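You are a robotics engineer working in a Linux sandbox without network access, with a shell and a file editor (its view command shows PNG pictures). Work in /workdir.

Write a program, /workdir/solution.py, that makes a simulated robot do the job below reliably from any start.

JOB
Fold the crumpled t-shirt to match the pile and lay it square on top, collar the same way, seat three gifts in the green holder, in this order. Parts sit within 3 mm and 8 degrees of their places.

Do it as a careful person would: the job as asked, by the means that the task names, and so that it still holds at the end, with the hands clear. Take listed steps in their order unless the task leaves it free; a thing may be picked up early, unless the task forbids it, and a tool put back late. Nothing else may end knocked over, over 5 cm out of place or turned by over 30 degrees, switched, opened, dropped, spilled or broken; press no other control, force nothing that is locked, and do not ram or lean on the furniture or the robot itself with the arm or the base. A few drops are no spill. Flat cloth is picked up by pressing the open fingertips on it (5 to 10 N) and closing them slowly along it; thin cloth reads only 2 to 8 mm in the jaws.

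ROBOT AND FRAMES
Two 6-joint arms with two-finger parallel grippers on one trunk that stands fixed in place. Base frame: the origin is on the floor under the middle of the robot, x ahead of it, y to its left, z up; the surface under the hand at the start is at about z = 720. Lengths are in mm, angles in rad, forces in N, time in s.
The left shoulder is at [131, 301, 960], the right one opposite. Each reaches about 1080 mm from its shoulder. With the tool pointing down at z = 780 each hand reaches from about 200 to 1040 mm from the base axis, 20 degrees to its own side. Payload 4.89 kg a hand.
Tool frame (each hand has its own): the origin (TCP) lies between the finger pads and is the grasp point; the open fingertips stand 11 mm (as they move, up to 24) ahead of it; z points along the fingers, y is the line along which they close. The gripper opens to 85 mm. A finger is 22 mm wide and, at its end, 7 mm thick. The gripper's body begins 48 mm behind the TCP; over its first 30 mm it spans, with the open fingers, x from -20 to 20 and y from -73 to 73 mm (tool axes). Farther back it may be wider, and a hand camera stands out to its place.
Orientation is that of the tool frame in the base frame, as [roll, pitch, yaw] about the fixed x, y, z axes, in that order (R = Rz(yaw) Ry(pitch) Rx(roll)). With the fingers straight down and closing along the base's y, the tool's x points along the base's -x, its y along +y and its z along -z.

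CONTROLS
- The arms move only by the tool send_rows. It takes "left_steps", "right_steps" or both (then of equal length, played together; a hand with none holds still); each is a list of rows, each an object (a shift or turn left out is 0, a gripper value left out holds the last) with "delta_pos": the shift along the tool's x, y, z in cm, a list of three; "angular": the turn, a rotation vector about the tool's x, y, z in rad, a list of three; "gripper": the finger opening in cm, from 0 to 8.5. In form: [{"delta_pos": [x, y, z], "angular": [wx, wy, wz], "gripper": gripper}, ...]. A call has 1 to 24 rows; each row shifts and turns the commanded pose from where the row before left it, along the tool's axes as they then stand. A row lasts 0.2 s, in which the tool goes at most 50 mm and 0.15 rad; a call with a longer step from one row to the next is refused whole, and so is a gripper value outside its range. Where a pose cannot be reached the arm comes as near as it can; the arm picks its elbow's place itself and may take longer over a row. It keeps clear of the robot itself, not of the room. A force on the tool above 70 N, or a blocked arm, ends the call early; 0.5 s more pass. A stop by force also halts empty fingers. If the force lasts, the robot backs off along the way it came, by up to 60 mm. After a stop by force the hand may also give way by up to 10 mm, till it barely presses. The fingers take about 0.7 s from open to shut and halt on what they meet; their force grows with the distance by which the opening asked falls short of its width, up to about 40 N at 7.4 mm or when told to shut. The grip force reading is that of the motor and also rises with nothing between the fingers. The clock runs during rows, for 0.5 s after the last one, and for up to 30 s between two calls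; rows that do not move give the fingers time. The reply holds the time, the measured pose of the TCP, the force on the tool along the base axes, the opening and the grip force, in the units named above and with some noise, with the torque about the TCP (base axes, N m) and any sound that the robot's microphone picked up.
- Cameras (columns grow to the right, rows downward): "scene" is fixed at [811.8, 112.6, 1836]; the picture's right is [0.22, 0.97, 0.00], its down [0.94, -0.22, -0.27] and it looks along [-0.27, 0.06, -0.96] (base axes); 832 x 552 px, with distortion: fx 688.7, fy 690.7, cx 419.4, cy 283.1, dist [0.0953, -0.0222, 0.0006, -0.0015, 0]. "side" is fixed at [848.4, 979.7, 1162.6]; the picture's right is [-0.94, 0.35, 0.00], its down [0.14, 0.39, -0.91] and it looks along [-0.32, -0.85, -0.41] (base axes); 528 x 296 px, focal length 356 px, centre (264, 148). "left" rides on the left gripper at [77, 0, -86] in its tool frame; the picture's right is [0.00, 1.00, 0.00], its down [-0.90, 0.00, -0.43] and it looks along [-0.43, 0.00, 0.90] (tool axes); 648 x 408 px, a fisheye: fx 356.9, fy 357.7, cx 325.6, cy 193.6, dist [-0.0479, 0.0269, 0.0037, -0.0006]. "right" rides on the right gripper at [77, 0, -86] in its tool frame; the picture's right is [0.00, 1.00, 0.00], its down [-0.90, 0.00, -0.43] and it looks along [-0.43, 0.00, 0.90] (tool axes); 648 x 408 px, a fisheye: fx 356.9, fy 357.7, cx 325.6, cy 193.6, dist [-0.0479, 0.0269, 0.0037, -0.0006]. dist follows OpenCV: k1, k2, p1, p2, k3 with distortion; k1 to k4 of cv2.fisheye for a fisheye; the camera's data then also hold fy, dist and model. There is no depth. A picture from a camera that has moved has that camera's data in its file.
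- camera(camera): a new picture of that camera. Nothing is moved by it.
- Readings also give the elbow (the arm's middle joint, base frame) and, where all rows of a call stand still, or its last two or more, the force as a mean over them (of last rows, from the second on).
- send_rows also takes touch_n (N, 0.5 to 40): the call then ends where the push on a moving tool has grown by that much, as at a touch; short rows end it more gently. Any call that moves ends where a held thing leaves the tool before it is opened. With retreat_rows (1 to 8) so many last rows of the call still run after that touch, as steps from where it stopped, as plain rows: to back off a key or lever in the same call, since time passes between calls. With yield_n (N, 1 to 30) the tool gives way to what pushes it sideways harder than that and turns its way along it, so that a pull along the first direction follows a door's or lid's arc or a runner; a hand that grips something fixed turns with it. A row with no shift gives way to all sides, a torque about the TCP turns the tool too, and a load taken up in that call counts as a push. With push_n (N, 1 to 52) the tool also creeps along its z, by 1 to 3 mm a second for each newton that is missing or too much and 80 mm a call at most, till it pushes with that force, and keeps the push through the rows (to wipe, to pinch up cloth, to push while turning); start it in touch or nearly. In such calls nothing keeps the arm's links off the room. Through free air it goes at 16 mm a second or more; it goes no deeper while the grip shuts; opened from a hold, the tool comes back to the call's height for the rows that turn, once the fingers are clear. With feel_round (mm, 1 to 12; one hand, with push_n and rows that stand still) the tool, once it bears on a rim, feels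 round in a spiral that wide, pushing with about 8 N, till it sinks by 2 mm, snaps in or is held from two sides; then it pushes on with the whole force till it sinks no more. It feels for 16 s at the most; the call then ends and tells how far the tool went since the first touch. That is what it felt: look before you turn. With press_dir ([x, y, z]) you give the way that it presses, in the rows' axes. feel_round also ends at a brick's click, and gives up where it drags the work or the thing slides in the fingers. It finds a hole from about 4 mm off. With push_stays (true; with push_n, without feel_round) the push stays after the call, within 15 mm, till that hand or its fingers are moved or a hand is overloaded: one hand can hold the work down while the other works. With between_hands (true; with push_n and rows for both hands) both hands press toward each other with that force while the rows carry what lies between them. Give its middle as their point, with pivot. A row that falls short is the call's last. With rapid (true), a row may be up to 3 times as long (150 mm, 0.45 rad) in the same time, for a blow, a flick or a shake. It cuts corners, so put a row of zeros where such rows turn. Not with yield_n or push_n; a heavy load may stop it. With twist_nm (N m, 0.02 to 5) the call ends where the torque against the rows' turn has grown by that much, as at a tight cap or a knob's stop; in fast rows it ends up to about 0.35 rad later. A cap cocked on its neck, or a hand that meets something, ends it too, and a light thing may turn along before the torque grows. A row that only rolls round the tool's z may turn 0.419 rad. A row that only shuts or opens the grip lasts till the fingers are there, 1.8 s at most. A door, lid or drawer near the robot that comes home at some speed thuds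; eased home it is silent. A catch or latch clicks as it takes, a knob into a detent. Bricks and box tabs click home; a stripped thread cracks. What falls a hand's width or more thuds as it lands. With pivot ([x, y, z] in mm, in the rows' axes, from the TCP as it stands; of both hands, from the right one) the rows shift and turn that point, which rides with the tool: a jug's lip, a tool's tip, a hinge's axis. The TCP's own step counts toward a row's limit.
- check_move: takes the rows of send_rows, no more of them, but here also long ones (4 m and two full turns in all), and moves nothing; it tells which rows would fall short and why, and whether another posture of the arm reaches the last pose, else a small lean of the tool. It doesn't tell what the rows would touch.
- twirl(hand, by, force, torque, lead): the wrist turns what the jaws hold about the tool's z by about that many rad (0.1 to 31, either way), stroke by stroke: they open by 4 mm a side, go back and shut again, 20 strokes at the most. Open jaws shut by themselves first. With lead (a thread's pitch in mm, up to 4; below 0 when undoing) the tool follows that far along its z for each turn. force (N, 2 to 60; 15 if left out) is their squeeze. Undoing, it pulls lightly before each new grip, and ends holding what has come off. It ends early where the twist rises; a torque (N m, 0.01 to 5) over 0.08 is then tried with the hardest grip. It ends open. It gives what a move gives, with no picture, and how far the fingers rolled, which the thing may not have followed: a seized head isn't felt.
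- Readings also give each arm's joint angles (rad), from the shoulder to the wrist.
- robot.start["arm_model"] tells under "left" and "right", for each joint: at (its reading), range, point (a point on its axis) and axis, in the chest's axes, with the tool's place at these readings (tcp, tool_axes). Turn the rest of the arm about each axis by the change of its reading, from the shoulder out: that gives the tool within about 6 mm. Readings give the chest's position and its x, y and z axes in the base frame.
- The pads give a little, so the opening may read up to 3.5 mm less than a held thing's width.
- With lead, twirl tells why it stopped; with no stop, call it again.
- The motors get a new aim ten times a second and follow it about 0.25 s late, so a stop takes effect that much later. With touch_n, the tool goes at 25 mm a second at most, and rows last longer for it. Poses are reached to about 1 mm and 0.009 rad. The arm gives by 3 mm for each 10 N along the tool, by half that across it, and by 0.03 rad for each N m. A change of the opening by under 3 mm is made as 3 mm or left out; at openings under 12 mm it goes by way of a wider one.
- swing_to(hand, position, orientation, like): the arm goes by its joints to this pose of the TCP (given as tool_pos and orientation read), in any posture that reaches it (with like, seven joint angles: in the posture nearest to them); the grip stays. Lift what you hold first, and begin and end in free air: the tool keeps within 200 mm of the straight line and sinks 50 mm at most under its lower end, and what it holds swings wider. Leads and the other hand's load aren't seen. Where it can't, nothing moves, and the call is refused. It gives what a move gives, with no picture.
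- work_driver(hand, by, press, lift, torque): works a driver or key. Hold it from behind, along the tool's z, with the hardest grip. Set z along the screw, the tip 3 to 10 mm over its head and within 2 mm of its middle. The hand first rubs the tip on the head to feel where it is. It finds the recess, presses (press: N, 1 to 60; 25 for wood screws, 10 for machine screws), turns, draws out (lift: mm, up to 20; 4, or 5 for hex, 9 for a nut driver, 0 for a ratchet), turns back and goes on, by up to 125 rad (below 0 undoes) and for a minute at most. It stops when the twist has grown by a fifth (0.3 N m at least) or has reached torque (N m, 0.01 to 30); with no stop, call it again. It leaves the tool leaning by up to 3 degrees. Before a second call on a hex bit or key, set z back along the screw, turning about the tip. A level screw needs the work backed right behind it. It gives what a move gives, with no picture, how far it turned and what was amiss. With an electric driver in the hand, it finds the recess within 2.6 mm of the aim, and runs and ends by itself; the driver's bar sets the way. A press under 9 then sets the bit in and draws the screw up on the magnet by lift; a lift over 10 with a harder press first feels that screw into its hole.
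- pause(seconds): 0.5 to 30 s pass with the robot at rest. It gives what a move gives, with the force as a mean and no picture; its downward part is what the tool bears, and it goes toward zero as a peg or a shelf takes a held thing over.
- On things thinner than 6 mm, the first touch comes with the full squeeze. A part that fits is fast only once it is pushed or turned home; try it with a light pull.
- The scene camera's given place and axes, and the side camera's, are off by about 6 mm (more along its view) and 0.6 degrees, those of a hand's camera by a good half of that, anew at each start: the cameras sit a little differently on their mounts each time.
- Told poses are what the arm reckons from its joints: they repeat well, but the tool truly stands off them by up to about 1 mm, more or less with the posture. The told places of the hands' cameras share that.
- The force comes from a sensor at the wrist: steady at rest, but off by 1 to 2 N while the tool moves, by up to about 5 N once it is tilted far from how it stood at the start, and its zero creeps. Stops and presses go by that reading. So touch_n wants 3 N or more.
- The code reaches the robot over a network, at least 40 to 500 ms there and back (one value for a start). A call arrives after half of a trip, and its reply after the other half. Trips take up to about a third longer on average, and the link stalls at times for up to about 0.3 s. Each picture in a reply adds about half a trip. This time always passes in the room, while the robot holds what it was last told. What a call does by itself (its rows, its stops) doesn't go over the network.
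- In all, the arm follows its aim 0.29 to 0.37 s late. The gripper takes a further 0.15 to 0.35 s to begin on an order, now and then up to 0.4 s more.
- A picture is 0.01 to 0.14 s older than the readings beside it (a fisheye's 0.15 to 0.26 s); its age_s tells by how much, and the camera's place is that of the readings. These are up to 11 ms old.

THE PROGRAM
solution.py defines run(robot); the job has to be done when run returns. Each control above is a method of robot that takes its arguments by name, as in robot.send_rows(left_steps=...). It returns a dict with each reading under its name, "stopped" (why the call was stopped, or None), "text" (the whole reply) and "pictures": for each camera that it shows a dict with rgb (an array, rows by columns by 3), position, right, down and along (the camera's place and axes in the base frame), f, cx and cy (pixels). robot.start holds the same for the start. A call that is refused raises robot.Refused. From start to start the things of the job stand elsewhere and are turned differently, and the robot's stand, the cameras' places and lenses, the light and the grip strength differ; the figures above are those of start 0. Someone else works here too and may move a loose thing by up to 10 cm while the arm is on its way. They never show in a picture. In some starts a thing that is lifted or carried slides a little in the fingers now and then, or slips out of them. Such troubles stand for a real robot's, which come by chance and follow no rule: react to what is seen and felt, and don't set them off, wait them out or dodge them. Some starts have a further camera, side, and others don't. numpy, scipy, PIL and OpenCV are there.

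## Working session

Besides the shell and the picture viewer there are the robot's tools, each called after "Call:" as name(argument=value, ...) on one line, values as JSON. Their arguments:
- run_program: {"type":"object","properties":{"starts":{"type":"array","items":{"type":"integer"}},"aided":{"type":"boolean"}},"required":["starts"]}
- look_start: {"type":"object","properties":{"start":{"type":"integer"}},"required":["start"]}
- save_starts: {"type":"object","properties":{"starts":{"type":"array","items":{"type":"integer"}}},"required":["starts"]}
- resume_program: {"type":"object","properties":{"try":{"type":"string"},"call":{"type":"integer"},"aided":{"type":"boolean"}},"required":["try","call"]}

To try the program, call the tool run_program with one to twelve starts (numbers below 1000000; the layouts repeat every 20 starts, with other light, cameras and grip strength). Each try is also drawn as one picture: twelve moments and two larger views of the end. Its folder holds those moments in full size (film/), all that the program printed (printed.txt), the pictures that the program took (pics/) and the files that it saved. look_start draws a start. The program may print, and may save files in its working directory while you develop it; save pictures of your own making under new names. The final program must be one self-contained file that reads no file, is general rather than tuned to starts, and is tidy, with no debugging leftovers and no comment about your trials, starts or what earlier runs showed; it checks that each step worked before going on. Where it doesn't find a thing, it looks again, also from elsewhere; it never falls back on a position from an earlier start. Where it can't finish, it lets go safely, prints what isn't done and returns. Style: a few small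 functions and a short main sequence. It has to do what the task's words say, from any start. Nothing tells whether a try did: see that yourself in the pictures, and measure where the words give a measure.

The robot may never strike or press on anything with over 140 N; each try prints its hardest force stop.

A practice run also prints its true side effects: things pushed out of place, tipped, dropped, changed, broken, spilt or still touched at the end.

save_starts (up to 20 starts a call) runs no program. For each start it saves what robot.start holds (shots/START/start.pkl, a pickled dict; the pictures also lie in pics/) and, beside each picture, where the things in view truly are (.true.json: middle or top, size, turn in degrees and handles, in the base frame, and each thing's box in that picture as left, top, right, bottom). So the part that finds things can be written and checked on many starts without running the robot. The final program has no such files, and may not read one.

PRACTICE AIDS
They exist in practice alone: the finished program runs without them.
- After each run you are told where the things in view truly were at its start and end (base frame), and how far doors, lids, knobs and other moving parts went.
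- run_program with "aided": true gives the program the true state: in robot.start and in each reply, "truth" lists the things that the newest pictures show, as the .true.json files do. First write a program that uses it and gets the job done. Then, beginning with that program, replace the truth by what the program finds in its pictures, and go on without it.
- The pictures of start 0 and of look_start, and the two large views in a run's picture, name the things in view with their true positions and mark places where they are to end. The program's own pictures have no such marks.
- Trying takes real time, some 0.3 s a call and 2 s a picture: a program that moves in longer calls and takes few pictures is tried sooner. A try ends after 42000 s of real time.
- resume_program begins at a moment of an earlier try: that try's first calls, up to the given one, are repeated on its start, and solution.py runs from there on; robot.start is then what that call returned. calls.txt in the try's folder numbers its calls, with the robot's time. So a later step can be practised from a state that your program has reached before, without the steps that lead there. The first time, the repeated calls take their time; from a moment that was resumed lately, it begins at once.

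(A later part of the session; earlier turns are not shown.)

```bash
cd /workdir; cat src/a_core.py src/b_rig.py src/c_see.py src/d_scene.py
```

```text
"""Fold a crumpled t-shirt onto its pile, then seat three gifts in the green holder."""
from contextlib import suppress

import cv2
import numpy as np
from scipy.optimize import least_squares
from scipy.spatial.transform import Rotation, Slerp

TABLE = 720.0
HANDS = ('left', 'right')
SIDE = {'left': 1, 'right': -1}
OTHER = {'left': 'right', 'right': 'left'}
X, Y, UP = np.eye(3)
FINGER = 24.0       # the shut fingertips stand this far ahead of the TCP
REACH = 803.0       # the longest span asked of upper arm and forearm


class Failed(Exception):
    """A step did not work."""


# ---------------------------------------------------------------- geometry

def vec(*parts):
    return np.array(parts, float)


def at(point, z):
    return vec(point[0], point[1], z)


def unit(v):
    return v / max(np.linalg.norm(v), 1e-9)


def bearing(v):
    return np.degrees(np.arctan2(v[1], v[0]))


def heading(degrees):
    return vec(np.cos(np.radians(degrees)), np.sin(np.radians(degrees)), 0)


def nearest_turn(angle, wish, period=180):
    return wish + (angle - wish + period / 2) % period - period / 2


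def down(yaw=0.0, tilt=0.0):
    """Fingers down, camera on the side opposite to yaw; tilt leans the fingers toward yaw."""
    return Rotation.from_euler('ZY', [yaw, -tilt], degrees=True).as_matrix() @ np.diag([-1., 1., -1.])


def arm_base(hand):
    return vec(60, 420 * SIDE[hand], 960)


def stretch(hand, tip, rot):
    """How far upper arm and forearm must span to put the fingertips at tip; 817 mm is straight."""
    wrist = tip - 266 * rot[:, 2] - arm_base(hand)
    out = unit(at(wrist, 0))
    link = unit(np.cross(rot[:, 2], np.cross(UP, out)))
    return np.linalg.norm(out * np.sqrt(max(wrist @ out, 134)**2 - 133**2) + UP * wrist[2] - 100 * link)


def aim(hand, tip, yaw, level=False, least=0):
    """Pose with the fingertips at tip, leaning just enough to reach; level keeps both tips equally high."""
    out = unit(at(tip - arm_base(hand), 0))
    if level:
        out = heading(yaw) * np.sign(heading(yaw) @ out)
    for lean in np.arange(least, 35 if level else 70):
        rot = Rotation.from_rotvec(np.radians(lean) * np.cross(out, UP)).as_matrix() @ down(yaw)
        if stretch(hand, tip, rot) < REACH:
            break
    return tip + UP * 11 * abs(rot[2, 0]) - FINGER * rot[:, 2], rot


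def shortfall(hand, pose):
    return stretch(hand, pose[0] + FINGER * pose[1][:, 2], pose[1]) - REACH


def within_reach(hand, pose):
    """The pose, drawn toward the arm's base as far as needed."""
    return pose[0] - unit(at(pose[0] - arm_base(hand), 0)) * max(shortfall(hand, pose) - 8, 0), pose[1]


# ---------------------------------------------------------------- the robot

class Rig:
    """The robot with its newest readings, moved along poses given in the base frame."""

    def __init__(self, robot):
        self.robot = robot
        self.state = robot.start
        self.error = {hand: np.zeros(6) for hand in HANDS}

    def pose(self, hand):
        rot = Rotation.from_euler('xyz', self.state[hand + '_orientation']).as_matrix()
        return vec(*self.state[hand + '_tool_pos']), rot

    def tip(self, hand):
        pos, rot = self.pose(hand)
        return pos + FINGER * rot[:, 2] - UP * 11 * abs(rot[2, 0])

    def raised(self, hand, z):
        """The hand's pose, lifted to z if it is lower."""
        pos, rot = self.pose(hand)
        return at(pos, max(pos[2], z)), rot

    def width(self, hand):
        return self.state[hand + '_width']

    def rows(self, steps, **options):
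        try:
            self.state = self.robot.send_rows(**{h + '_steps': s for h, s in steps.items()}, **options)
        except self.robot.Refused as reason:
            raise Failed(f'a motion was refused: {reason}') from reason
        return self.state['stopped']

    def grip(self, hands, width):
        return self.rows({h: [{'gripper': width / 10}] for h in hands})

    def look(self, hand):
        cam = self.robot.camera(camera=hand)['pictures'][hand]
        return corrected(develop(cam, *self.pose(hand)), self.error[hand])

    def move(self, ways, speed=400, grip=None, rest=0, **options):
        """Take each hand through its list of poses; returns why the motion was stopped, if it was."""
        points = {h: np.array([p for p, _ in [self.pose(h)] + way]) for h, way in ways.items()}
        turns = {h: Rotation.from_matrix([r for _, r in [self.pose(h)] + way]) for h, way in ways.items()}
        legs = [np.maximum(np.linalg.norm(np.diff(points[h], axis=0), axis=1),
                           340 * (turns[h][:-1].inv() * turns[h][1:]).magnitude()) for h in ways]
        knots = np.r_[0, np.cumsum(np.max(legs, axis=0) + 1e-3)]
        count = int(np.ceil(knots[-1] / (0.2 * speed)))
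        count += 2 * (count > 1)
        ease = np.minimum(np.minimum(np.arange(count), np.arange(count)[::-1]) + 1, 3)
        marks = np.minimum(np.cumsum(ease) / ease.sum(), 1) * knots[-1]
        if np.diff(np.r_[0, marks]).max() > 48:
            options['rapid'] = True
        for part in np.array_split(np.r_[marks, [marks[-1]] * rest], (count + rest + 23) // 24):
            steps = {}
            for h in ways:
                spots = np.stack([np.interp(part, knots, axis) for axis in points[h].T], 1)
                poses = [self.pose(h)] + [within_reach(h, pose) for pose in zip(spots, Slerp(knots, turns[h])(part).as_matrix())]
                steps[h] = [{'delta_pos': (r.T @ (q - p) / 10).tolist(),
                             'angular': Rotation.from_matrix(r.T @ s).as_rotvec().tolist(),
                             **({} if grip is None else {'gripper': grip / 10})}
                            for (p, r), (q, s) in zip(poses, poses[1:])]
            stopped = self.rows(steps, **options)
            if stopped:
                return stopped
            if any(np.linalg.norm(self.pose(h)[0] - points[h][-1]) > 12 for h in ways) and part[-1] == marks[-1]:
                return 'fell short'
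        return None

    def go(self, ways, **options):
        """As move, for free air, where a stop means that the step failed."""
        stopped = self.move(ways, **options)
        if stopped:
            raise Failed(f'a motion was stopped: {stopped}')

    def travel(self, goals, clear=TABLE + 130, **options):
        """Take each hand up, across and down to its goal pose, with the TCP at least at clear on the way."""
        self.go({h: [self.raised(h, clear), (at(pos, max(pos[2], clear)), rot), (pos, rot)] for h, (pos, rot) in goals.items()},
                rest=3, **options)

    def watch(self, poses):
        """The pictures of the open hands from these poses."""
        self.travel(poses, speed=600, grip=85)
        return [self.look(hand) for hand in poses]


# ---------------------------------------------------------------- pictures

def axes(cam):
    return np.array([cam['right'], cam['down'], cam['along']], float)


def project(cam, points):
    x, y, z = np.moveaxis((points - cam['position']) @ axes(cam).T, -1, 0)
    radius = np.maximum(np.hypot(x, y), 1e-9)
    angle = np.arctan2(radius, z)
    scale = angle * np.polyval(np.r_[cam['dist'][::-1], 1], angle**2) / radius
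    return np.stack([x * scale * cam['f'] + cam['cx'], y * scale * cam['fy'] + cam['cy']], -1)


def corrected(cam, error):
    """The camera with its mounting error (a shift and a turn in its own axes) taken out."""
    right, below, along = Rotation.from_rotvec(error[3:]).as_matrix().T @ axes(cam)
    return {**cam, 'position': cam['position'] + error[:3] @ axes(cam), 'right': right, 'down': below, 'along': along}


def tints(rgb):
    """Per pixel, the logarithms of red over green, blue over green, and green, less those of the table."""
    red, green, blue = np.log(cv2.GaussianBlur(rgb.astype(np.float32), (0, 0), 0.6) + 4).transpose(2, 0, 1)
    tint = np.stack([red - green, blue - green, green], -1)
    # Whatever the camera's colour cast, the table is the bluest large thing in view.
    table = np.abs(blue - red - np.percentile(blue - red, 91)) < 0.15
    return tint - np.median(tint[table], axis=0)


def hide(cam, corners):
    """Marks what a convex body hides in the picture as unseen."""
    cv2.fillConvexPoly(cam['clear'], cv2.convexHull(project(cam, corners).astype(np.int32)), 0)


def develop(cam, pos, rot):
    """Adds to a hand's picture its tints and the mask of what the open fingers leave clear."""
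    cam = {**cam, 'tint': tints(cam['rgb']), 'clear': np.ones(cam['rgb'].shape[:2], np.float32)}
    for outline in (((39, 14), (53, 14), (39, -28), (57, -28)), ((36, -20), (72, -20), (22, -55), (110, -55))):
        for side in (1, -1):
            hide(cam, pos + np.array([(x, side * y, z) for x in (-14, 14) for y, z in outline]) @ rot.T)
    return cam


def view(hand, point, distance, yaw=0.0, tilt=0.0):
    """Pose that shows the point in the middle of the free part of the hand's picture, leaning just enough to reach."""
    out = unit(at(point - arm_base(hand), 0))
    for lean in np.radians(np.arange(60)):
        rot = Rotation.from_rotvec(lean * np.cross(out, UP)).as_matrix() @ down(yaw, tilt)
        pos = point - rot @ (vec(77, 0, -86) + distance * vec(-0.24, 0, 0.97))
        if stretch(hand, pos + FINGER * rot[:, 2], rot) < REACH - 15:
            break
    return pos, rot


def morph(mask, operation, size):
    disc = cv2.getStructuringElement(cv2.MORPH_ELLIPSE, (size, size))
    return cv2.morphologyEx(mask.astype(np.uint8), operation, disc) > 0


class Plan:
    """Pictures redrawn from straight above at height z: 1 mm a cell, rows along x, columns along y."""

    def __init__(self, cams, centre, half, z):
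        self.origin = np.round(at(centre, 0) - vec(half, half, 0)) + UP * z
        self.cells = self.origin + np.stack(np.mgrid[:2 * half, :2 * half, :1], -1)[:, :, 0]
        self.tint = np.zeros(self.cells.shape, np.float32)
        steepest = np.zeros(self.cells.shape[:2])
        for cam in cams:
            pixels = project(cam, self.cells).astype(np.float32)
            steep = cv2.remap(cam['clear'], pixels, None, cv2.INTER_NEAREST) * (cam['position'][2] - z)
            steep /= np.linalg.norm(self.cells - cam['position'], axis=2)
            better = steep > steepest
            self.tint[better] = cv2.remap(cam['tint'], pixels, None, cv2.INTER_LINEAR, borderMode=cv2.BORDER_REPLICATE)[better]
            steepest[better] = steep[better]
        self.seen = steepest > 0

    def points(self, cells):
        """Base-frame points of OpenCV's (column, row) pairs."""
        cells = np.reshape(cells, (-1, 2))
        return self.origin + np.c_[cells[:, ::-1], np.zeros(len(cells))]

    def cover(self, outline):
        """Mask of what the outline encloses."""
        cells = np.round(outline - self.origin)[:, 1::-1].astype(np.int32)
        return cv2.fillPoly(np.zeros(self.seen.shape, np.uint8), [cells], 1) > 0

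    def colour(self, name):
        """Mask of a colour, judged against the table's own."""
        red, blue, _ = self.tint.transpose(2, 0, 1)
        return self.seen & {'table': np.hypot(red, blue) < 0.12,
                            'pale': np.hypot(red - 0.29, blue + 0.2) < 0.15,
                            'yellow': (blue < -0.6) & (red > 0.15) & (red < 0.2 - 0.6 * blue),
                            'green': (blue < -0.33) & (red < -0.2),
                            'blue': (blue > 0.16) & (red < -0.1),
                            'red': (blue > -0.6) & (red > 0.7)}[name]

    def outlines(self, mask, least=200):
        """Outlines of the mask's blobs of at least that area, largest first."""
        found = cv2.findContours(mask.astype(np.uint8), cv2.RETR_EXTERNAL, cv2.CHAIN_APPROX_NONE)[0]
        return [self.points(c) for c in sorted(found, key=cv2.contourArea, reverse=True) if cv2.contourArea(c) >= least]


def matches(a, b):
    """Pairs of points that show the same detail in two plans."""
    lights = [p.tint[..., 2] + p.tint[..., 1] / 2 for p in (a, b)]
    greys = [np.uint8(np.clip(128 + 150 * (g - cv2.GaussianBlur(g, (0, 0), 8)), 0, 255)) for g in lights]
    both = morph(a.seen & b.seen, cv2.MORPH_ERODE, 31).astype(np.uint8)
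    first = cv2.goodFeaturesToTrack(greys[0], 60, 0.02, 8, mask=both, blockSize=7)
    if first is None:
        return np.zeros((2, 0, 3))
    second = cv2.calcOpticalFlowPyrLK(*greys, first, None, winSize=(15, 15), maxLevel=2)[0]
    back = cv2.calcOpticalFlowPyrLK(*greys[::-1], second, None, winSize=(15, 15), maxLevel=2)[0]
    good = np.linalg.norm(back - first, axis=2)[:, 0] < 0.3
    return a.points(first[good]), b.points(second[good])


def mounting_error(cams, centre):
    """The camera's error that makes the sight lines to the same details meet."""
    plans = [Plan([cam], centre, 190, centre[2]) for cam in cams]
    pairs = [[(cams[k], (seen - cams[k]['position']) @ axes(cams[k]).T) for k, seen in zip((i, j), matches(plans[i], plans[j]))]
             for i in range(len(cams)) for j in range(i)]
    usual = vec(3, 3, 3, 0.005, 0.005, 0.005)

    def gaps(error):
        out = [1.5 * error]
        for (a, p), (b, q) in pairs:
            a, b = corrected(a, error * usual), corrected(b, error * usual)
            across = np.cross(p @ axes(a), q @ axes(b))
            gap = across @ (a['position'] - b['position']) / np.linalg.norm(across, axis=1)
            out.append(np.sign(gap) * np.sqrt(np.log1p((gap / 0.5)**2)))
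        return np.concatenate(out)
    return least_squares(gaps, np.zeros(6)).x * usual


# ---------------------------------------------------------------- the things on the table

BOARD = TABLE + 8
PILE = (229, 189, TABLE + 50)       # length, width, top
HOLDER = (190, 120, TABLE + 22)
# Per gift: its size, and its pocket's place along the holder and toward the holder's lettering.
GIFTS = {'toothbrush case': ((150, 24, 22), (0, 30)),
         'toothpaste': ((100, 30, 28), (-33, -28)),
         'sticker roll': ((40, 40, 26), (60, -28))}


class Box:
    """A rectangle seen from above."""

    def __init__(self, centre, yaw, length, width):
        self.centre, self.yaw, self.length, self.width = at(centre, 0), yaw, length, width
        self.along, self.across = heading(yaw), heading(yaw + 90)

    def turned(self, yaw):
        box = Box(self.centre, yaw, self.length, self.width)
        box.upright = self.upright
        return box

    def point(self, u, v, z=0.0):
        return at(self.centre + u * self.along + v * self.across, z)

    def local(self, points):
        return (points - self.centre) @ self.along, (points - self.centre) @ self.across

    def corners(self, z=0.0, margin=0.0):
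        return np.array([self.point(u * (self.length / 2 + margin), v * (self.width / 2 + margin), z)
                         for u, v in ((1, 1), (1, -1), (-1, -1), (-1, 1))])


def even_box(points):
    """The box with the same middle and spread as the points' convex hull; yaw is that of its long side."""
    m = cv2.moments(cv2.convexHull(points[:, :2].astype(np.float32)))
    spread, ways = np.linalg.eigh(np.array([[m['mu20'], m['mu11']], [m['mu11'], m['mu02']]]) / m['m00'])
    return Box(vec(m['m10'], m['m01']) / m['m00'], bearing(ways[:, 1]), *np.sqrt(12 * spread[::-1]))


def tight_box(points, yaw=0.0):
    """The smallest box round the points, with its first side nearest to yaw."""
    centre, _, turn = cv2.minAreaRect(points[:, :2].astype(np.float32))
    box = Box(centre, nearest_turn(turn, yaw, 90), 0, 0)
    return Box(centre, box.yaw, *np.ptp(box.local(points), axis=1))


def area(outline):
    return cv2.contourArea(outline[:, :2].astype(np.float32))


def overview(rig, distance=680):
    return rig.watch({h: view(h, vec(720, 350 * SIDE[h], TABLE), distance, -90 * SIDE[h]) for h in HANDS})


def from_above(rig, hand, box, z, distance, turn=0):
    """Plan of a thing from straight above it, with the picture's long side along the thing's."""
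    yaw = nearest_turn(box.yaw + 90, -30 * SIDE[hand]) + turn
    return Plan(rig.watch({hand: view(hand, at(box.centre, z), distance, yaw, -14)}), box.centre, 200, z)


def spot_table(plan):
    """The table top as a box, from its front edge."""
    x, y, _ = plan.cells[morph(plan.colour('table'), cv2.MORPH_OPEN, 7)].T
    if len(x) < 100000:
        return None
    front = np.percentile(x, 1) - 4
    right, left = np.percentile(y[x < front + 25], 0.2), np.percentile(y, 99.8)
    return Box(vec(front + 320, (left + right) / 2), 0, 640, left - right)


def spot_pile(plan, within):
    """The yellow blob that is most like a folded shirt."""
    blobs = plan.outlines(morph(plan.colour('yellow') & within, cv2.MORPH_OPEN, 9), 0.7 * PILE[0] * PILE[1])
    boxes = [(area(blob) / (box.length * box.width), box) for blob in blobs for box in [tight_box(blob)]]
    boxes = [(fill, box) for fill, box in boxes if fill > 0.8 and abs(box.length - PILE[0]) + abs(box.width - PILE[1]) < 70]
    return max(boxes, key=lambda pair: pair[0])[1] if boxes else None


def spot_holder(plan, within):
    """The holder, turned so that its lettering lies on the side of 'across'."""
    green = plan.colour('green') & within
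    blobs = plan.outlines(morph(green, cv2.MORPH_OPEN, 3), 0.4 * HOLDER[0] * HOLDER[1])
    if not blobs:
        return None
    box = even_box(blobs[0])
    u, v = box.local(plan.cells[~green & plan.seen])
    rims = [np.sum((np.abs(u) < 40) & (np.abs(side * v - 51) < 4)) for side in (1, -1)]
    return Box(box.centre, box.yaw + 180 * np.argmax(rims), box.length, box.width)


def roll_mask(plan, within):
    """The small white thing that stands out most from what lies round it."""
    light = np.where(plan.colour('pale'), np.maximum(plan.tint[..., 2], 0.3), 0.3).astype(np.float32)
    radius = np.hypot(*np.mgrid[-29:30, -29:30])
    inner, outer = [cv2.filter2D(light, -1, np.float32(ring / ring.sum()))
                    for ring in ((radius > 11) & (radius < 18), (radius > 24) & (radius < 29))]
    _, labels, stats, _ = cv2.connectedComponentsWithStats(np.uint8(plan.colour('red') | plan.colour('blue') | plan.colour('yellow')))
    others = morph((labels > 0) & (stats[labels, cv2.CC_STAT_AREA] > 400), cv2.MORPH_DILATE, 13)
    score = (inner - outer) * (within & ~morph(others, cv2.MORPH_CLOSE, 51))
    best = np.unravel_index(score.argmax(), score.shape)
    near = np.linalg.norm(plan.cells - plan.cells[best], axis=2) < 25
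    return near & (light > inner[best] - 0.4 * score[best]) & (score[best] > 0.12)


def spot_gift(plan, within, name):
    """A gift's top face, and whether that is its proper top."""
    length, width, _ = GIFTS[name][0]
    colour = {'toothbrush case': 'blue', 'toothpaste': 'red'}.get(name)
    mask = plan.colour(colour) & within if colour else roll_mask(plan, within)
    blobs = plan.outlines(morph(morph(mask, cv2.MORPH_CLOSE, 5), cv2.MORPH_OPEN, 5), 0.35 * length * width)
    if not blobs:
        return None
    box = even_box(blobs[0])
    u, v = box.local(plan.cells)
    if name == 'toothpaste':
        # Its top is red but for a white stripe along one side.
        stripes = [plan.tint[..., 2][(np.abs(u) < 40) & (np.abs(side * v - box.width / 2 - 4) < 2)].mean() for side in (1, -1)]
        upright = box.width < width - 4.5
        box = Box(box.point(0, upright * np.sign(stripes[0] - stripes[1]) * 4), box.yaw, box.length, box.width)
    elif name == 'toothbrush case':
        upright = (~mask)[(np.abs(u) < 35) & (np.abs(v) < 6)].mean() > 0.1
    else:
        upright = (~mask)[np.hypot(u, v) < 7].mean() > 0.8 and box.width > 30
    box.upright = upright
    return box


class Bench:
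    """The table with its pile and holder, and the free lane between them."""

    def __init__(self, rig):
        self.rig = rig
        for distance in (680, 600, 520):
            self.cams = overview(rig, distance)
            self.table = spot_table(Plan(self.cams, vec(750, 0), 620, TABLE))
            if self.table:
                break
        else:
            raise Failed('the table was not found')
        self.front = self.table.point(-self.table.length / 2, 0)[0]
        self.pile, self.holder = self.search('pile', spot_pile), self.search('holder', spot_holder)
        self.calibrate('left', self.holder.point(0, -60, HOLDER[2]))
        self.calibrate('right', at(self.pile.centre, PILE[2]))
        self.measure_pile()
        self.mid = (self.pile.corners(margin=10)[:, 1].max() + self.holder.corners()[:, 1].min()) / 2

    def lane(self, x, y=0.0, z=TABLE):
        """The point x behind the table's front edge and y to the left of the lane's middle."""
        return vec(self.front + x, self.mid + y, z)

    def in_lane(self, points):
        """Which points lie where the shirt needs room; its sleeves need more, near the front edge."""
        return np.abs(points[..., 1] - self.mid) < np.where(points[..., 0] < self.front + 280, 232, 185)

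    def within(self, plan):
        return plan.cover(self.table.corners(margin=25))

    def search(self, name, spot, *args):
        """Finds a thing in the newest overview, else in a fresh one, else from nearer views all over the table."""
        spots = [self.table.point(u, v, TABLE) for u in (-200, 100) for v in (300, 0, -300)]
        for look in [None, overview] + spots:
            if look is overview:
                self.cams = overview(self.rig)
            cams = self.cams if look is None or look is overview else self.glance(look)
            plan = Plan(cams, self.table.centre, 520, TABLE + 28)
            found = spot(plan, self.within(plan), *args)
            if found:
                return found
        raise Failed(f'the {name} was not found')

    def glance(self, point):
        hand = 'left' if point[1] > self.table.centre[1] else 'right'
        self.park(OTHER[hand])
        return self.rig.watch({hand: view(hand, point, 450)})

    def rest(self, hand):
        return vec(self.front, 480 * SIDE[hand], 1080), down(-30 * SIDE[hand])

    def park(self, *hands):
        self.rig.travel({h: self.rest(h) for h in hands}, speed=600)

    def back_off(self):
        """Sets down whatever is still held, opens the hands and parks them."""
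        rig = self.rig
        for h in HANDS:
            with suppress(Failed):
                if rig.width(h) > 0.8 and rig.state[h + '_grasp_force'] > 4:
                    rig.move({h: [(at(rig.pose(h)[0], TABLE + 30), rig.pose(h)[1])]}, speed=25, touch_n=4)
                rig.grip([h], min(rig.width(h) + 20, 85))
                self.park(h)

    def calibrate(self, hand, centre):
        side = SIDE[hand]
        cams = [self.rig.watch({hand: view(hand, centre, distance, yaw * side, tilt)})[0]
                for distance, yaw, tilt in ((300, -90, 15), (200, -90, -15), (220, 0, -15), (260, 80, 15), (300, 0, 25), (460, 0, 0))]
        self.rig.error[hand] = mounting_error(cams, centre)

    def measure_pile(self):
        plan = from_above(self.rig, 'right', self.pile, PILE[2] - 8, 420)
        self.pile = spot_pile(plan, self.within(plan)) or self.search('pile', spot_pile)
```

```bash
cd /workdir; cat src/f_cloth.py
```

```text
# ---------------------------------------------------------------- seeing and handling cloth

class Cloth:
    """The shirt as it lies, seen from above."""

    def __init__(self, plan):
        blobs = plan.outlines(morph(morph(plan.colour('yellow'), cv2.MORPH_CLOSE, 5), cv2.MORPH_OPEN, 5), 3000)
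        if not blobs:
            raise Failed('the shirt was not found')
        self.outline = blobs[0]
        inside = plan.cover(self.outline)
        self.cells = plan.cells[inside]
        self.centre = self.cells.mean(0)
        self.logo = plan.cells[morph(plan.colour('pale') & inside, cv2.MORPH_OPEN, 7)]

    def tip(self, way, outward=0.0):
        """The point that lies farthest along way (and from the middle), and the way into the cloth from there."""
        offsets = self.outline - self.centre
        point = self.outline[np.argmax(offsets @ way + outward * np.linalg.norm(offsets, axis=1))]
        return point, unit(self.cells[np.linalg.norm(self.cells - point, axis=1) < 40].mean(0) - point)

    def edge(self, point, way, width=10):
        """Where the cloth ends along way, in the band of that half width through point."""
        band = self.cells[np.abs((self.cells - point) @ np.cross(UP, way)) < width]
        if not len(band):
            raise Failed('the shirt is out of shape')
        return at(point + way * np.percentile((band - point) @ way, 99.8), TABLE)


def survey(bench, point=None, hands=HANDS, z=TABLE + 4):
    """Looks at the cloth round a point from both sides."""
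    point = bench.lane(240) if point is None else point
    poses = {h: view(h, point + 120 * SIDE[h] * (len(hands) - 1) * Y, 260 + 130 * len(hands), -90 * SIDE[h]) for h in hands}
    cams = bench.rig.watch(poses)
    for cam in cams:
        hide(cam, np.r_[bench.pile.corners(TABLE, 12), bench.pile.corners(PILE[2], 12)])
    return Cloth(Plan(cams, point, 420, z))


def jaw_yaw(hand, point, inward):
    """The yaw that closes most nearly along inward and still lets both fingertips reach the point."""
    out = bearing(point - arm_base(hand))
    for yaw in np.linspace(nearest_turn(bearing(inward) + 90, out), out, 19):
        if shortfall(hand, aim(hand, point, yaw, level=True)) < 3:
            break
    return yaw


def pinch(rig, spots, opening=32, depth=10, askew=0, follow=1, lean=0):
    """Pinches the cloth's edge; spots gives each hand its point there and the way inward. Returns the hands' yaws."""
    yaws = {h: jaw_yaw(h, point + (depth - 10) * inward, heading(bearing(inward) + askew)) for h, (point, inward) in spots.items()}
    ways = {h: heading(yaws[h] + 90) * (heading(yaws[h] + 90) @ inward) * follow for h, (_, inward) in spots.items()}

    def over(hand, inside, z, back=0):
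        point, inward = spots[hand]
        return aim(hand, point + inside * inward + back * unit(at(arm_base(hand) - point, 0)) + z * UP, yaws[hand], True, lean)
    rig.go({h: [rig.raised(h, over(h, depth, 90)[0][2]), over(h, depth, 90, 60), over(h, depth, 35)] for h in spots},
           speed=550, grip=opening, rest=2)
    for inside in (depth, depth + 0.4 * opening, depth + 0.8 * opening):
        if inside > depth:
            rig.grip(spots, opening)
            rig.move({h: [rig.raised(h, over(h, inside, 20)[0][2]), over(h, inside, 20)] for h in spots}, speed=150)
        rig.move({h: [over(h, inside, 3)] for h in spots}, speed=50, touch_n=12)
        # The hand follows the outer finger, so that the inner one stays where it presses.
        rig.rows({h: [{}] * 2 + [{'delta_pos': (rig.pose(h)[1].T @ ways[h] * opening / 60).tolist(), 'gripper': opening * share}
                                 for share in (0.06, 0, 0)] + [{}] for h in spots}, push_n=7)
        spots = {h: spot for h, spot in spots.items() if not holds(rig, h) or rig.state[h + '_grasp_force'] < 2}
        if not spots:
            return yaws
        log('MISS', list(spots))  #dev
    raise Failed('the fingers did not catch the cloth')


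def holds(rig, hand):
    return 0.8 < rig.width(hand) < 15


def carry(rig, paths, speed=200, lean=0):
    """Takes the pinched cloth along; paths gives each hand its list of fingertip points and yaws."""
    rig.go({h: [within_reach(h, aim(h, tip, yaw, least=lean)) for tip, yaw in path] for h, path in paths.items()}, speed=speed)
    if not all(holds(rig, h) for h in paths):
        raise Failed('the cloth slipped out of the fingers')


def release(rig, ways, opening=18, stroke=30):
    """Opens a little and leaves along each hand's way, which strokes the pinched edge flat."""
    rig.grip(ways, opening)
    poses = {h: rig.pose(h) for h in ways}
    rig.go({h: [(pos + stroke * ways[h] + z * UP, rot) for z in (6, 60)] for h, (pos, rot) in poses.items()}, speed=200, grip=opening + 6)


def drop_in_lane(bench):
    """Parts the hands and trails the cloth that they still hold down into the lane; returns the way to its loose end."""
    rig = bench.rig
    holding = [h for h in HANDS if holds(rig, h) and rig.tip(h)[2] > TABLE + 20][:1]
    empty = [h for h in HANDS if h not in holding]
    rig.grip(empty, 30)
    for h in empty:
        pos, rot = rig.pose(h)
        rig.move({h: [(pos + 30 * UP, rot)]})
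        rig.move({h: [(pos + 40 * UP + 120 * unit(at(bench.rest(h)[0] - pos, 0)), rot)]})
    bench.park(*empty)
    for h in holding:
        rig.move({h: [aim(h, at(rig.tip(h), 1280), 0), aim(h, bench.lane(330, -100 * SIDE[h], 1280), 0)]})
        rig.move({h: [aim(h, bench.lane(x, y * SIDE[h], z), 0) for x, y, z in ((330, -100, 1200), (70, 150, 780))]}, speed=250)
        rig.grip([h], 40)
        return X - SIDE[h] * Y
    return -Y


# ---------------------------------------------------------------- opening the shirt out

def take_ends(bench, side):
    """Lifts the shirt by a tip on that side and trails it, so that the other hand can take its far end."""
    rig = bench.rig
    cloth = survey(bench)
    bench.park('right')
    point, inward = cloth.tip(side, outward=1)
    # A small, slanting bite takes the tip alone and not what lies next to it.
    pinch(rig, {'left': (at(point, TABLE), inward)}, opening=26, depth=5, askew=-47, follow=0)
    tail, way = bench.lane(270, -140), heading(115)
    carry(rig, {'left': [(at(cloth.centre + (point - cloth.centre) / 2, 1000), -30), (at(cloth.centre, 1300), -30), (at(tail, 1300), -30)]}, 400)
    carry(rig, {'left': [(at(tail, 1240), -30), (at(tail + 360 * way, 1030), 0)]}, 250)
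    point, inward = survey(bench, tail + 50 * way, ['right']).tip(-way)
    span = np.linalg.norm(rig.tip('left') - point) - 25
    log('span', span)  #dev
    if span < 350:
        raise Failed('the shirt does not hang by a corner')
    pinch(rig, {'right': (at(point, TABLE), inward)})
    return min(span, 440)


def take_sleeves(bench, cloth):
    """On a shirt that lies folded along its diagonal, takes the far sleeve and the near one on the other side."""
    far = max(HANDS, key=lambda h: (cloth.tip(X + 0.6 * SIDE[h] * Y)[0] - cloth.centre) @ (X + 0.6 * SIDE[h] * Y))
    tips = {far: cloth.tip(X + 0.6 * SIDE[far] * Y), OTHER[far]: cloth.tip(-0.6 * X - SIDE[far] * Y)}
    pinch(bench.rig, {h: (at(point, TABLE), inward) for h, (point, inward) in tips.items()}, depth=18)
    return min(np.linalg.norm(tips['left'][0] - tips['right'][0]) - 20, 400)


def lay_out(bench, span):
    """Spreads the shirt between the hands and draws it down onto the table toward the robot."""
    rig = bench.rig
    carry(rig, {h: [(at(rig.tip(h), max(rig.tip(h)[2], 950)), 0), (bench.lane(300, SIDE[h] * span / 2, 1150), 0),
                    (bench.lane(390, SIDE[h] * span / 2, 1130), 0)] for h in HANDS}, 350)
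    carry(rig, {h: [(bench.lane(x, SIDE[h] * span * share / 2, z), 0)
                    for x, z, share in ((400, 1080, 1), (90, 800, 1), (55, 770, 0.95), (55, 740, 0.85))] for h in HANDS})
    release(rig, {h: SIDE[h] * Y for h in HANDS}, stroke=15)
    return survey(bench)


def find_hem(cloth):
    """The hem as a box without length, if it lies straight along the cloth's far side."""
    left, right = [cloth.tip(X + side * Y)[0] for side in (1, -1)]
    hem = Box((left + right) / 2, bearing(left - right) - 90, 0, np.linalg.norm(left - right))
    u, v = hem.local(cloth.cells)
    filled = np.sum((u > -90) & (u < -10) & (np.abs(v) < hem.width / 2 - 10)) / (80 * (hem.width - 20))
    log('hem', hem.centre, hem.yaw, hem.width, 'over', u.max(), 'fill', round(filled, 2))  #dev
    return hem if 255 < hem.width < 335 and abs(hem.yaw) < 35 and u.max() < 22 and filled > 0.9 else None


def lay_by_hem(bench, hem):
    """Hangs the shirt by its hem in front of the table and draws it over the edge, which smooths it."""
    rig = bench.rig
    pinch(rig, {h: (hem.point(-16, SIDE[h] * hem.width / 2, TABLE), -SIDE[h] * hem.across) for h in HANDS})
    half = min(hem.width / 2 - 16, 134)
    # The hem is drawn a little toward the robot's middle, where both hands reach it well.
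    slant = Box(bench.lane(110), -bench.mid / 20, 0, 0)
    carry(rig, {h: [(bench.lane(x, SIDE[h] * half, z), 0) for x, z in ((280, 900), (50, 1120), (-40, 1170))] for h in HANDS}, 350)
    carry(rig, {h: [(bench.lane(-40, SIDE[h] * half, 1000), 0)]
                + [(slant.point(u, SIDE[h] * half, z), slant.yaw) for u, z in ((20, 860), (256, 770), (316, 730))] for h in HANDS})
    release(rig, {h: SIDE[h] * slant.across for h in HANDS})
    return survey(bench)


def find_body(cloth):
    """The box from collar to hem, if the shirt lies flat with its hem on the far side."""
    hem = find_hem(cloth)
    if not hem:
        return None
    u, v = hem.local(cloth.cells)
    neck = hem.point(u.min(), np.mean(np.percentile(v[u < u.min() + 45], [2, 98])))
    body = Box((neck + hem.centre) / 2, bearing(hem.centre - neck), -u.min(), hem.width)
    u, v = body.local(cloth.cells)
    filled = np.sum((np.abs(u - 25) < 175) & (np.abs(v) < 145)) / (350 * 290)
    log('body', body.centre, body.yaw, body.length, body.width, 'fill', round(filled, 3), 'logo', len(cloth.logo))  #dev
    return body if 405 < body.length < 460 and filled > 0.975 and abs(body.yaw - hem.yaw) < 6 else None


def open_out(bench, side):
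    """Lays the shirt flat on its front, with the collar toward the robot."""
    cloth = lay_out(bench, take_ends(bench, side))
    for _ in range(2):
        if not find_hem(cloth):
            cloth = lay_out(bench, take_sleeves(bench, cloth))
    for _ in range(2):
        hem = find_hem(cloth)
        if not hem or len(cloth.logo) > 1000:
            break
        cloth = lay_by_hem(bench, hem)
        body = find_body(cloth)
        if body and len(cloth.logo) < 1000:
            return cloth, body
    raise Failed('the shirt does not lie flat on its front')


# ---------------------------------------------------------------- folding and stacking

CREASE = 91         # the side folds lie this far from the shirt's middle at the shoulders,
HEM_CREASE = 72     # and this far at the hem


def fold(rig, spots, crease, way, height, lean=0, depth=10):
    """Turns the cloth at spots over, along way, about the line through crease."""
    yaws = pinch(rig, spots, depth=depth, lean=lean)
    paths = {}
    for h, yaw in yaws.items():
        start, turn = rig.tip(h), 2 * (nearest_turn(bearing(way) + 90, yaw) - yaw)
        half = (crease - start) @ way
        paths[h] = [(at(start + way * half * (1 - np.cos(a)), TABLE + height * a / np.pi + (0.6 * half + 10) * np.sin(a)), yaw + turn * a / np.pi)
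                    for a in np.linspace(0, np.pi, 9)[1:]]
    carry(rig, paths, 170, lean)
    release(rig, {h: way for h in spots})


def fold_side(bench, cloth, body, hand):
    """Folds in one side by its corner of the hem and its shoulder; the flap is deeper at the hem, so that it stays shut."""
    out = SIDE[hand] * body.across
    hem, shoulder = body.point(body.length / 2 - 22, 0), body.point(body.length / 2 - 362, 0)
    way = -unit(out + body.along * (CREASE - HEM_CREASE) / 340)
    # The leaning fingers touch with their near corner, which has to lie inside the slanting shoulder.
    spots = {hand: (cloth.edge(hem, out), way), OTHER[hand]: (cloth.edge(shoulder, out, 5) + 9 * body.along, way)}
    fold(bench.rig, spots, shoulder + CREASE * out, way, 14, lean=25)


def tuck_in(bench, body):
    """Folds in what still sticks out at the sides."""
    for _ in range(4):
        cloth = survey(bench, at(body.centre, TABLE))
        over = {h: (cloth.tip(SIDE[h] * body.across)[0] - body.centre) @ body.across * SIDE[h] - CREASE for h in HANDS}
        hand = max(over, key=over.get)
        log('over', {h: round(o) for h, o in over.items()})  #dev
        if over[hand] < 15:
            return cloth
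        out = SIDE[hand] * body.across
        fold(bench.rig, {hand: (at(cloth.tip(out)[0], TABLE), -out)}, body.centre + (CREASE + min(over[hand] - 38, 0)) * out, -out, 18)
    raise Failed('the sides did not stay folded')


def fold_half(bench, cloth, body):
    """Folds the hem up to the shoulders, with a bite deep enough to take the flaps along."""
    hem = body.point(body.length / 2 - 30, 0)
    inner = {h: cloth.edge(hem, SIDE[h] * body.across) - 20 * SIDE[h] * body.across for h in HANDS}
    spots = {h: (cloth.edge(inner[h], body.along), -body.along) for h in HANDS}
    log('hem hands', np.linalg.norm(inner['left'] - inner['right']))  #dev
    fold(bench.rig, spots, body.point(24, 0), -body.along, 24, lean=24, depth=18)


def find_packet(bench, body):
    """The folded shirt and its box."""
    cloth = survey(bench, body.point(-100, 0, TABLE), z=TABLE + 10)
    box = tight_box(cloth.outline, body.yaw)
    log('packet', box.centre, box.yaw, box.length, box.width, round(len(cloth.cells) / box.length / box.width, 2))  #dev
    if abs(box.length - PILE[0]) > 25 or abs(box.width - PILE[1]) > 25 or len(cloth.cells) < 0.82 * box.length * box.width:
        raise Failed('the folded shirt does not match the pile')
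    return cloth, box


def stack(bench, cloth, packet):
    """Lifts the packet by its fold and draws it down onto the pile from the far end, which brings the collar on top."""
    # The packet turns a little less than the hands do, so they turn a little more than the pile lies turned.
    rig, pile = bench.rig, Box(bench.pile.point(0, 0.15 * bench.pile.yaw), 1.1 * bench.pile.yaw, 0, 0)
    fold_end = packet.point(packet.length / 2 - 30, 0)
    inner = {h: cloth.edge(fold_end, SIDE[h] * packet.across) - 19 * SIDE[h] * packet.across for h in HANDS}
    pinch(rig, {h: (cloth.edge(inner[h], packet.along), -packet.along) for h in HANDS}, opening=42, depth=13, lean=18)
    half = np.linalg.norm(rig.tip('left') - rig.tip('right')) / 2
    hang, near = packet.length - 25, 25 - packet.length / 2

    def held(box, u, z, tilt=0.0, curl=1):
        """Both hands' places; tilt swings the top of the hanging packet to the left, curl bows it so that it stays shut."""
        v, w = half * np.cos(tilt) - curl, half * np.sin(tilt)
        return {h: (box.point(u - 8 * curl, 0.8 * hang * np.sin(tilt) + SIDE[h] * v, z - SIDE[h] * w),
                    box.yaw - (90 - 20 * curl) * SIDE[h]) for h in HANDS}

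    def paths(*places):
        return {h: [place[h] for place in places] for h in HANDS}
    for far, tilt in [(near + hang + 6 - min(k, 14), 0.005 * max(k - 6, 0)) for k in range(70)]:
        if shortfall('left', aim('left', *held(pile, far, 980, tilt)['left'])) < 8:
            break
    log('far', far, 'tilt', np.degrees(tilt), 'hang', hang, 'half', half)  #dev
    carry(rig, paths(held(packet, packet.length / 2 - 80, 830), held(packet, 50 - packet.length / 2, 950),
                     held(packet, 50 - packet.length / 2, 1020), held(pile, far, PILE[2] + hang + 40, tilt)), 250, 18)
    carry(rig, paths(held(pile, far, PILE[2] + hang - 8, tilt), held(pile, near + 45, PILE[2] + 40, tilt / 5, curl=0),
                     held(pile, near, PILE[2] + 14, curl=0)), 120, 18)
    release(rig, {h: -pile.along for h in HANDS}, 24, 36)


def pat(bench):
    """Presses the stacked shirt lightly, from its middle toward the fold, which takes out pleats."""
    bench.park('left')
    pile = bench.pile
    for u in (-42, -68, -92):
        above, pressed = [aim('right', pile.point(u, 0, PILE[2] + z), pile.yaw) for z in (50, 4)]
        bench.rig.travel({'right': above}, clear=PILE[2] + 80, grip=70)
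        bench.rig.move({'right': [pressed]}, speed=25, touch_n=8)


def lies_neatly(bench):
    """Whether the shirt lies on the pile with its print up and in the middle, and with nothing sticking out."""
    pile, cloth = bench.pile, Cloth(from_above(bench.rig, 'right', bench.pile, PILE[2] + 10, 470))
    if len(cloth.logo) < 1000:
        return False
    u, v = pile.local(cloth.outline)
    over = max(np.abs(u).max() - PILE[0] / 2, np.abs(v).max() - PILE[1] / 2)
    u, v = np.mean(pile.local(cloth.logo), axis=1)
    log('neat: over', over, 'logo', u, v, len(cloth.logo))  #dev
    bench.rig.watch({'right': view('right', at(bench.pile.centre, 780), 300, 0, 55)})  #dev
    return over < 15 and abs(v) < 15 and 8 < u < 50


def take_off(bench):
    """Lifts the shirt off the pile by its collar."""
    pile = bench.pile
    pinch(bench.rig, {'right': (pile.point(pile.length / 2 - 60, 0, PILE[2]), pile.across)}, follow=0)
    carry(bench.rig, {'right': [(pile.point(0, 0, 1000), 0)]})


def fold_and_stack(bench, side):
    cloth, body = open_out(bench, side)
    fold_side(bench, cloth, body, 'left')
    fold_side(bench, survey(bench, at(body.centre, TABLE)), body, 'right')
    fold_half(bench, tuck_in(bench, body), body)
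    bench.park('left')
    bench.measure_pile()
    stack(bench, *find_packet(bench, body))
    pat(bench)


def do_shirt(bench, tries=22):
    """Folds the shirt and stacks it; after a step that failed, it is opened out anew."""
    side = 0.25 * Y
    for number in range(tries):
        if bench.rig.state['clock'] > CAP[0]: break  #dev
        try:
            if number:
                side = drop_in_lane(bench)
                bench.cams = overview(bench.rig)
            clear_lane(bench)
            fold_and_stack(bench, side)
            if lies_neatly(bench):
                return
            if number > tries - 9:
                break
            if bench.rig.state['clock'] > CAP[0]: break  #dev
            print('Another try at the shirt: it does not lie neatly on the pile')
            take_off(bench)
        except Failed as reason:
            print(f'Another try at the shirt: {reason}')
    raise Failed('the shirt does not lie neatly folded on its pile')
```

Call:
resume_program(try="035_start5013", call=136, aided=true)

```text
start 5013: the program ran to its end; ended at 378 s after 81 calls; force stops 0; side effects: none; picture: runs/036_start5013/film.png
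truly, at the start (base frame, mm): yellow t-shirt middle [757.0, 5.0, 742.0], its own corners (two of the hem, then the upper outer ends) [[706.0, -18.0, 723.0], [761.0, 11.0, 722.0], [790.0, -56.0, 721.0], [713.0, 121.0, 721.0]], the middle of its top edge [803.0, 41.0, 722.0], 22% lying open; toothbrush case middle [583.0, 347.0, 738.0], turned -116.0 degrees; toothpaste middle [708.0, 392.0, 742.0], turned -70.0 degrees; sticker roll middle [633.0, -420.0, 741.0], turned 32.0 degrees; gift board middle [740.0, 372.0, 724.0], turned -90.0 degrees; gift holder middle [820.0, 372.0, 735.0], turned -90.0 degrees; folded yellow t-shirt middle [801.0, -281.0, 759.0], turned -70.0 degrees; t-shirt board middle [754.0, -294.0, 724.0], turned -71.0 degrees; folded yellow t-shirt middle [798.0, -277.0, 738.0], turned -72.0 degrees
truly, at the end (base frame, mm): yellow t-shirt middle [791.0, -284.0, 784.0], its own corners (two of the hem, then the upper outer ends) [[837.0, -232.0, 779.0], [857.0, -281.0, 774.0], [858.0, -276.0, 781.0], [828.0, -197.0, 772.0]], the middle of its top edge [907.0, -246.0, 771.0], 27% lying open; toothbrush case middle [864.0, 376.0, 744.0], turned -87.0 degrees; toothpaste middle [722.0, 387.0, 742.0], turned -67.0 degrees; sticker roll middle [633.0, -420.0, 741.0], turned 32.0 degrees; gift board middle [755.0, 369.0, 724.0], turned -86.0 degrees
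```

```bash
cd /workdir; cut -c1-220 runs/036_start5013/log.txt
```

```text
start 5013 Sat Jan  2 22:21:09 2027
#1 _b/overview T1 c253.7  L[710 437 1292] F[0 0 1] w85.2 g0 R[710 -437 1293] F[0 0 -0] w85.2 g0
#2 _b/overview CAM left | 837 -232 779 | 857 -281 774 | 858 -276 781 | 828 -197 772 | n 907 -246 771 o0.27 top806
#3 _b/overview CAM right | 837 -232 779 | 857 -281 774 | 858 -276 781 | 828 -197 772 | n 907 -246 771 o0.27 top806
#4 _b/calibrate T7 c258.3  L[766 420 942] F[0 0 1] w85.2 g0
#5 _b/calibrate CAM left | 837 -232 779 | 857 -281 774 | 858 -276 781 | 828 -197 772 | n 907 -246 771 o0.27 top806
#6 _b/calibrate T9 c260.6  L[765 315 839] F[1 0 0] w85.2 g0
#7 _b/calibrate CAM left | 837 -232 779 | 857 -281 774 | 858 -276 781 | 828 -197 772 | n 907 -246 771 o0.27 top806
#8 _b/calibrate T12 c263.4  L[822 371 859] F[1 -0 1] w85.2 g0
#9 _b/calibrate CAM left | 837 -232 779 | 857 -281 774 | 858 -276 781 | 828 -197 772 | n 907 -246 771 o0.27 top806
#10 _b/calibrate T14 c266.2  L[760 342 907] F[1 -0 0] w85.2 g0
#11 _b/calibrate CAM left | 837 -232 779 | 857 -281 774 | 858 -276 781 | 828 -197 772 | n 907 -246 771 o0.27 top806
#12 _b/calibrate T16 c268.9  L[683 370 930] F[1 0 1] w85.2 g0
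#13 _b/calibrate CAM left | 837 -232 779 | 857 -281 774 | 858 -276 781 | 828 -197 772 | n 907 -246 771 o0.27 top806
#14 _b/calibrate T18 c271.2  L[732 371 1102] F[0 -0 0] w85.2 g0
#15 _b/calibrate CAM left | 837 -232 779 | 857 -281 774 | 858 -276 781 | 828 -197 772 | n 907 -246 771 o0.27 top806
#16 _b/calibrate T21 c274.2  R[810 -320 970] F[-0 0 0] w85.2 g0
#17 _b/calibrate CAM right | 837 -232 779 | 857 -281 774 | 858 -276 781 | 828 -197 772 | n 907 -246 771 o0.27 top806
#18 _b/calibrate T24 c276.4  R[807 -215 867] F[-1 -0 0] w85.2 g0
#19 _b/calibrate CAM right | 837 -232 779 | 857 -281 774 | 858 -276 781 | 828 -197 772 | n 907 -246 771 o0.27 top806
#20 _b/calibrate T26 c279.3  R[861 -272 888] F[-0 0 -0] w85.2 g0
#21 _b/calibrate CAM right | 837 -232 779 | 857 -281 774 | 858 -276 781 | 828 -197 772 | n 907 -246 771 o0.27 top806
#22 _b/calibrate T28 c282.1  R[803 -243 934] F[-0 -0 0] w85.2 g0
#23 _b/calibrate CAM right | 837 -232 779 | 857 -281 774 | 858 -276 781 | 828 -197 772 | n 907 -246 771 o0.27 top806
#24 _b/calibrate T31 c284.8  R[726 -271 958] F[-0 1 1] w85.2 g0
#25 _b/calibrate CAM right | 837 -232 779 | 857 -281 774 | 858 -276 781 | 828 -197 772 | n 907 -246 771 o0.27 top806
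#26 _b/calibrate T33 c287.1  R[775 -273 1130] F[-1 0 0] w85.2 g0
#27 _b/calibrate CAM right | 837 -232 779 | 857 -281 774 | 858 -276 781 | 828 -197 772 | n 907 -246 771 o0.27 top806
#28 _b/measure_pile/from_above T36 c290.6  R[790 -220 1079] F[-0 0 1] w85.2 g0
#29 _b/measure_pile/from_above CAM right | 837 -232 779 | 857 -281 774 | 858 -276 781 | 828 -197 772 | n 907 -246 771 o0.27 top806
mid 72.7 front 534.0 pile [ 801.1 -282.8    0. ] 23.3
#30 seat/overview T39 c293.5  L[711 438 1294] F[0 0 1] w85.2 g0 R[710 -436 1295] F[-0 0 0] w85.2 g0
#31 seat/overview CAM left | 837 -232 779 | 857 -281 774 | 858 -276 781 | 828 -197 772 | n 907 -246 771 o0.27 top806
#32 seat/overview CAM right | 837 -232 779 | 857 -281 774 | 858 -276 781 | 828 -197 772 | n 907 -246 771 o0.27 top806
#33 seat/find_pocket/from_above T42 c296.4  L[869 380 933] F[0 -0 1] w85.2 g0
#34 seat/find_pocket/from_above CAM left | 837 -232 779 | 857 -281 774 | 858 -276 781 | 828 -197 772 | n 907 -246 771 o0.27 top806
#35 seat/find_gift/park T45 c299.5  R[534 -481 1080] F[-0 1 0] w85.2 g0
#36 seat/find_gift/measure/from_above T46 c301.1  L[935 359 893] F[1 0 1] w85.2 g0
#37 seat/find_gift/measure/from_above CAM left | 837 -232 779 | 857 -281 774 | 858 -276 781 | 828 -197 772 | n 907 -246 771 o0.27 top806
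gift toothbrush case [918.2 348.8   0. ] 91.8 140.7 22.9 True | pocket [865.  375.2   0. ] {'name': 'toothbrush case', 'centre': [920.0, 349.0, 731.0], 'size': [150.0, 24.0, 22.0], 'yaw': -88.0, 'tilt': 0, 'foot_top_z': 
#38 seat/take T50 c304.7  L[918 349 792] F[1 -0 1] w38.5 g0
#39 seat/take T51 c307.0 stopped in row 8 (left hand): the force on the tool changed by as much as was asked; the c L[918 349 764] F[1 0 2] w38.5 g0
foot 740.4
#40 seat/take T52 c307.9  L[918 349 768] F[1 0 1] w38.5 g0
#41 seat/take T53 c309.2  L[918 349 768] F[1 0 1] w19.2 g0
#42 seat/take/ease_away T54 c311.3  L[918 349 802] F[0 0 1] w6.8 g0
#43 seat/take/ease_away T56 c314.4 stopped in row 13 (left hand): the force on the tool changed by as much as was asked; the  L[918 349 766] F[0 0 2] w6.8 g0
#44 seat/take/ease_away T59 c317.3  L[942 341 766] F[-1 1 6] w6.8 g0
#45 seat/take/ease_away T60 c318.2  L[942 342 807] F[1 -0 1] w6.8 g0
FAILED: the toothbrush case was not gripped
#46 seat/back_off T61 c319.5  L[942 341 808] F[0 0 1] w26.8 g0
#47 seat/back_off/park T63 c322.2  L[534 478 1081] F[1 -0 1] w26.8 g0
#48 seat/back_off T63 c323.1  R[534 -480 1080] F[-0 0 -0] w85.2 g0
#49 seat/back_off/park T64 c324.6  R[534 -481 1080] F[0 0 0] w85.2 g0
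#50 seat/overview T66 c326.8  L[710 438 1294] F[0 -0 1] w84.8 g0 R[710 -437 1293] F[-0 1 -0] w85.2 g0
#51 seat/overview CAM left | 837 -232 779 | 857 -281 774 | 858 -276 781 | 828 -197 772 | n 907 -246 771 o0.27 top806
#52 seat/overview CAM right | 837 -232 779 | 857 -281 774 | 858 -276 781 | 828 -197 772 | n 907 -246 771 o0.27 top806
#53 seat/find_pocket/from_above T69 c329.8  L[876 378 932] F[0 -0 1] w84.8 g0
#54 seat/find_pocket/from_above CAM left | 837 -232 779 | 857 -281 774 | 858 -276 781 | 828 -197 772 | n 907 -246 771 o0.27 top806
#55 seat/find_gift/park T72 c332.8  R[533 -481 1081] F[-0 1 0] w85.2 g0
#56 seat/find_gift/measure/from_above T73 c334.3  L[949 352 894] F[1 0 1] w84.8 g0
#57 seat/find_gift/measure/from_above CAM left | 837 -232 779 | 857 -281 774 | 858 -276 781 | 828 -197 772 | n 907 -246 771 o0.27 top806
gift toothbrush case [940.6 341.2   0. ] 93.2 139.6 24.3 True | pocket [865.1 375.6   0. ] {'name': 'toothbrush case', 'centre': [944.0, 342.0, 731.0], 'size': [150.0, 24.0, 22.0], 'yaw': -86.0, 'tilt': 0, 'foot_top_z': 
#58 seat/take T76 c337.9  L[941 342 793] F[1 0 1] w38.0 g0
#59 seat/take T78 c341.2 stopped in row 11 (left hand): the force on the tool changed by as much as was asked; the  L[940 341 743] F[1 0 1] w38.0 g0
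foot 718.7
#60 seat/take T79 c342.1  L[940 342 752] F[0 0 0] w38.0 g0
#61 seat/take T81 c344.1  L[940 341 751] F[1 -0 0] w24.0 g19
#62 seat/insert/lower T83 c346.6  L[865 376 786] F[0 0 0] w24.0 g18
#63 seat/insert/lower T85 c349.0 stopped in row 9 (left hand): the force on the tool changed by as much as was asked; the c L[865 376 771] F[0 1 0] w24.0 g18
#64 seat/insert/lower T87 c350.5  L[866 375 786] F[0 0 0] w24.0 g20
#65 seat/insert/lower T89 c352.7 stopped in row 8 (left hand): the force on the tool changed by as much as was asked; the c L[867 375 773] F[1 0 1] w24.0 g18
#66 seat/insert/lower T90 c354.2  L[863 376 785] F[1 0 -0] w24.0 g18
#67 seat/insert/lower T92 c356.7  L[864 376 767] F[1 0 0] w24.0 g19
#68 seat/let_go T93 c357.9  L[864 375 767] F[0 0 1] w38.0 g0
#69 seat/let_go T94 c359.6  L[864 376 832] F[1 0 1] w38.0 g0
#70 seat/sits_low T95 c361.1  L[864 376 801] F[1 0 1] w12.0 g0
#71 seat/sits_low T97 c364.0 stopped in row 11 (left hand): the force on the tool changed by as much as was asked; the  L[866 375 779] F[-0 0 3] w12.0 g0
foot top 0.3
#72 seat/sits_low T98 c364.8  L[866 376 849] F[1 0 -0] w12.0 g0
#73 seat/overview T99 c367.3  L[708 436 1294] F[0 0 0] w85.2 g0 R[710 -438 1294] F[-1 0 -0] w85.2 g0
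#74 seat/overview CAM left | 837 -232 779 | 857 -281 774 | 858 -276 781 | 828 -197 772 | n 907 -246 771 o0.27 top806
#75 seat/overview CAM right | 837 -232 779 | 857 -281 774 | 858 -276 781 | 828 -197 772 | n 907 -246 771 o0.27 top806
#76 seat/find_pocket/from_above T102 c370.3  L[878 378 934] F[0 0 1] w85.2 g0
#77 seat/find_pocket/from_above CAM left | 837 -232 779 | 857 -281 774 | 858 -276 781 | 828 -197 772 | n 907 -246 771 o0.27 top806
#78 seat/find_gift/park T105 c373.4  R[534 -479 1080] F[-0 1 0] w85.2 g0
#79 seat/find_gift/measure/from_above T106 c374.9  L[900 380 890] F[0 -0 1] w85.2 g0
#80 seat/find_gift/measure/from_above CAM left | 837 -232 779 | 857 -281 774 | 858 -276 781 | 828 -197 772 | n 907 -246 771 o0.27 top806
gift toothbrush case [865.1 374.8   0. ] 93.3 146.8 23.4 True | pocket [864.9 375.1   0. ] {'name': 'toothbrush case', 'centre': [864.0, 376.0, 744.0], 'size': [150.0, 24.0, 22.0], 'yaw': -87.0, 'tilt': 0, 'foot_top_z': 
#81 park T108 c377.6  L[534 480 1079] F[1 0 1] w85.2 g0 R[535 -480 1081] F[-0 0 0] w85.2 g0
end Sat Jan  2 22:22:57 2027
```

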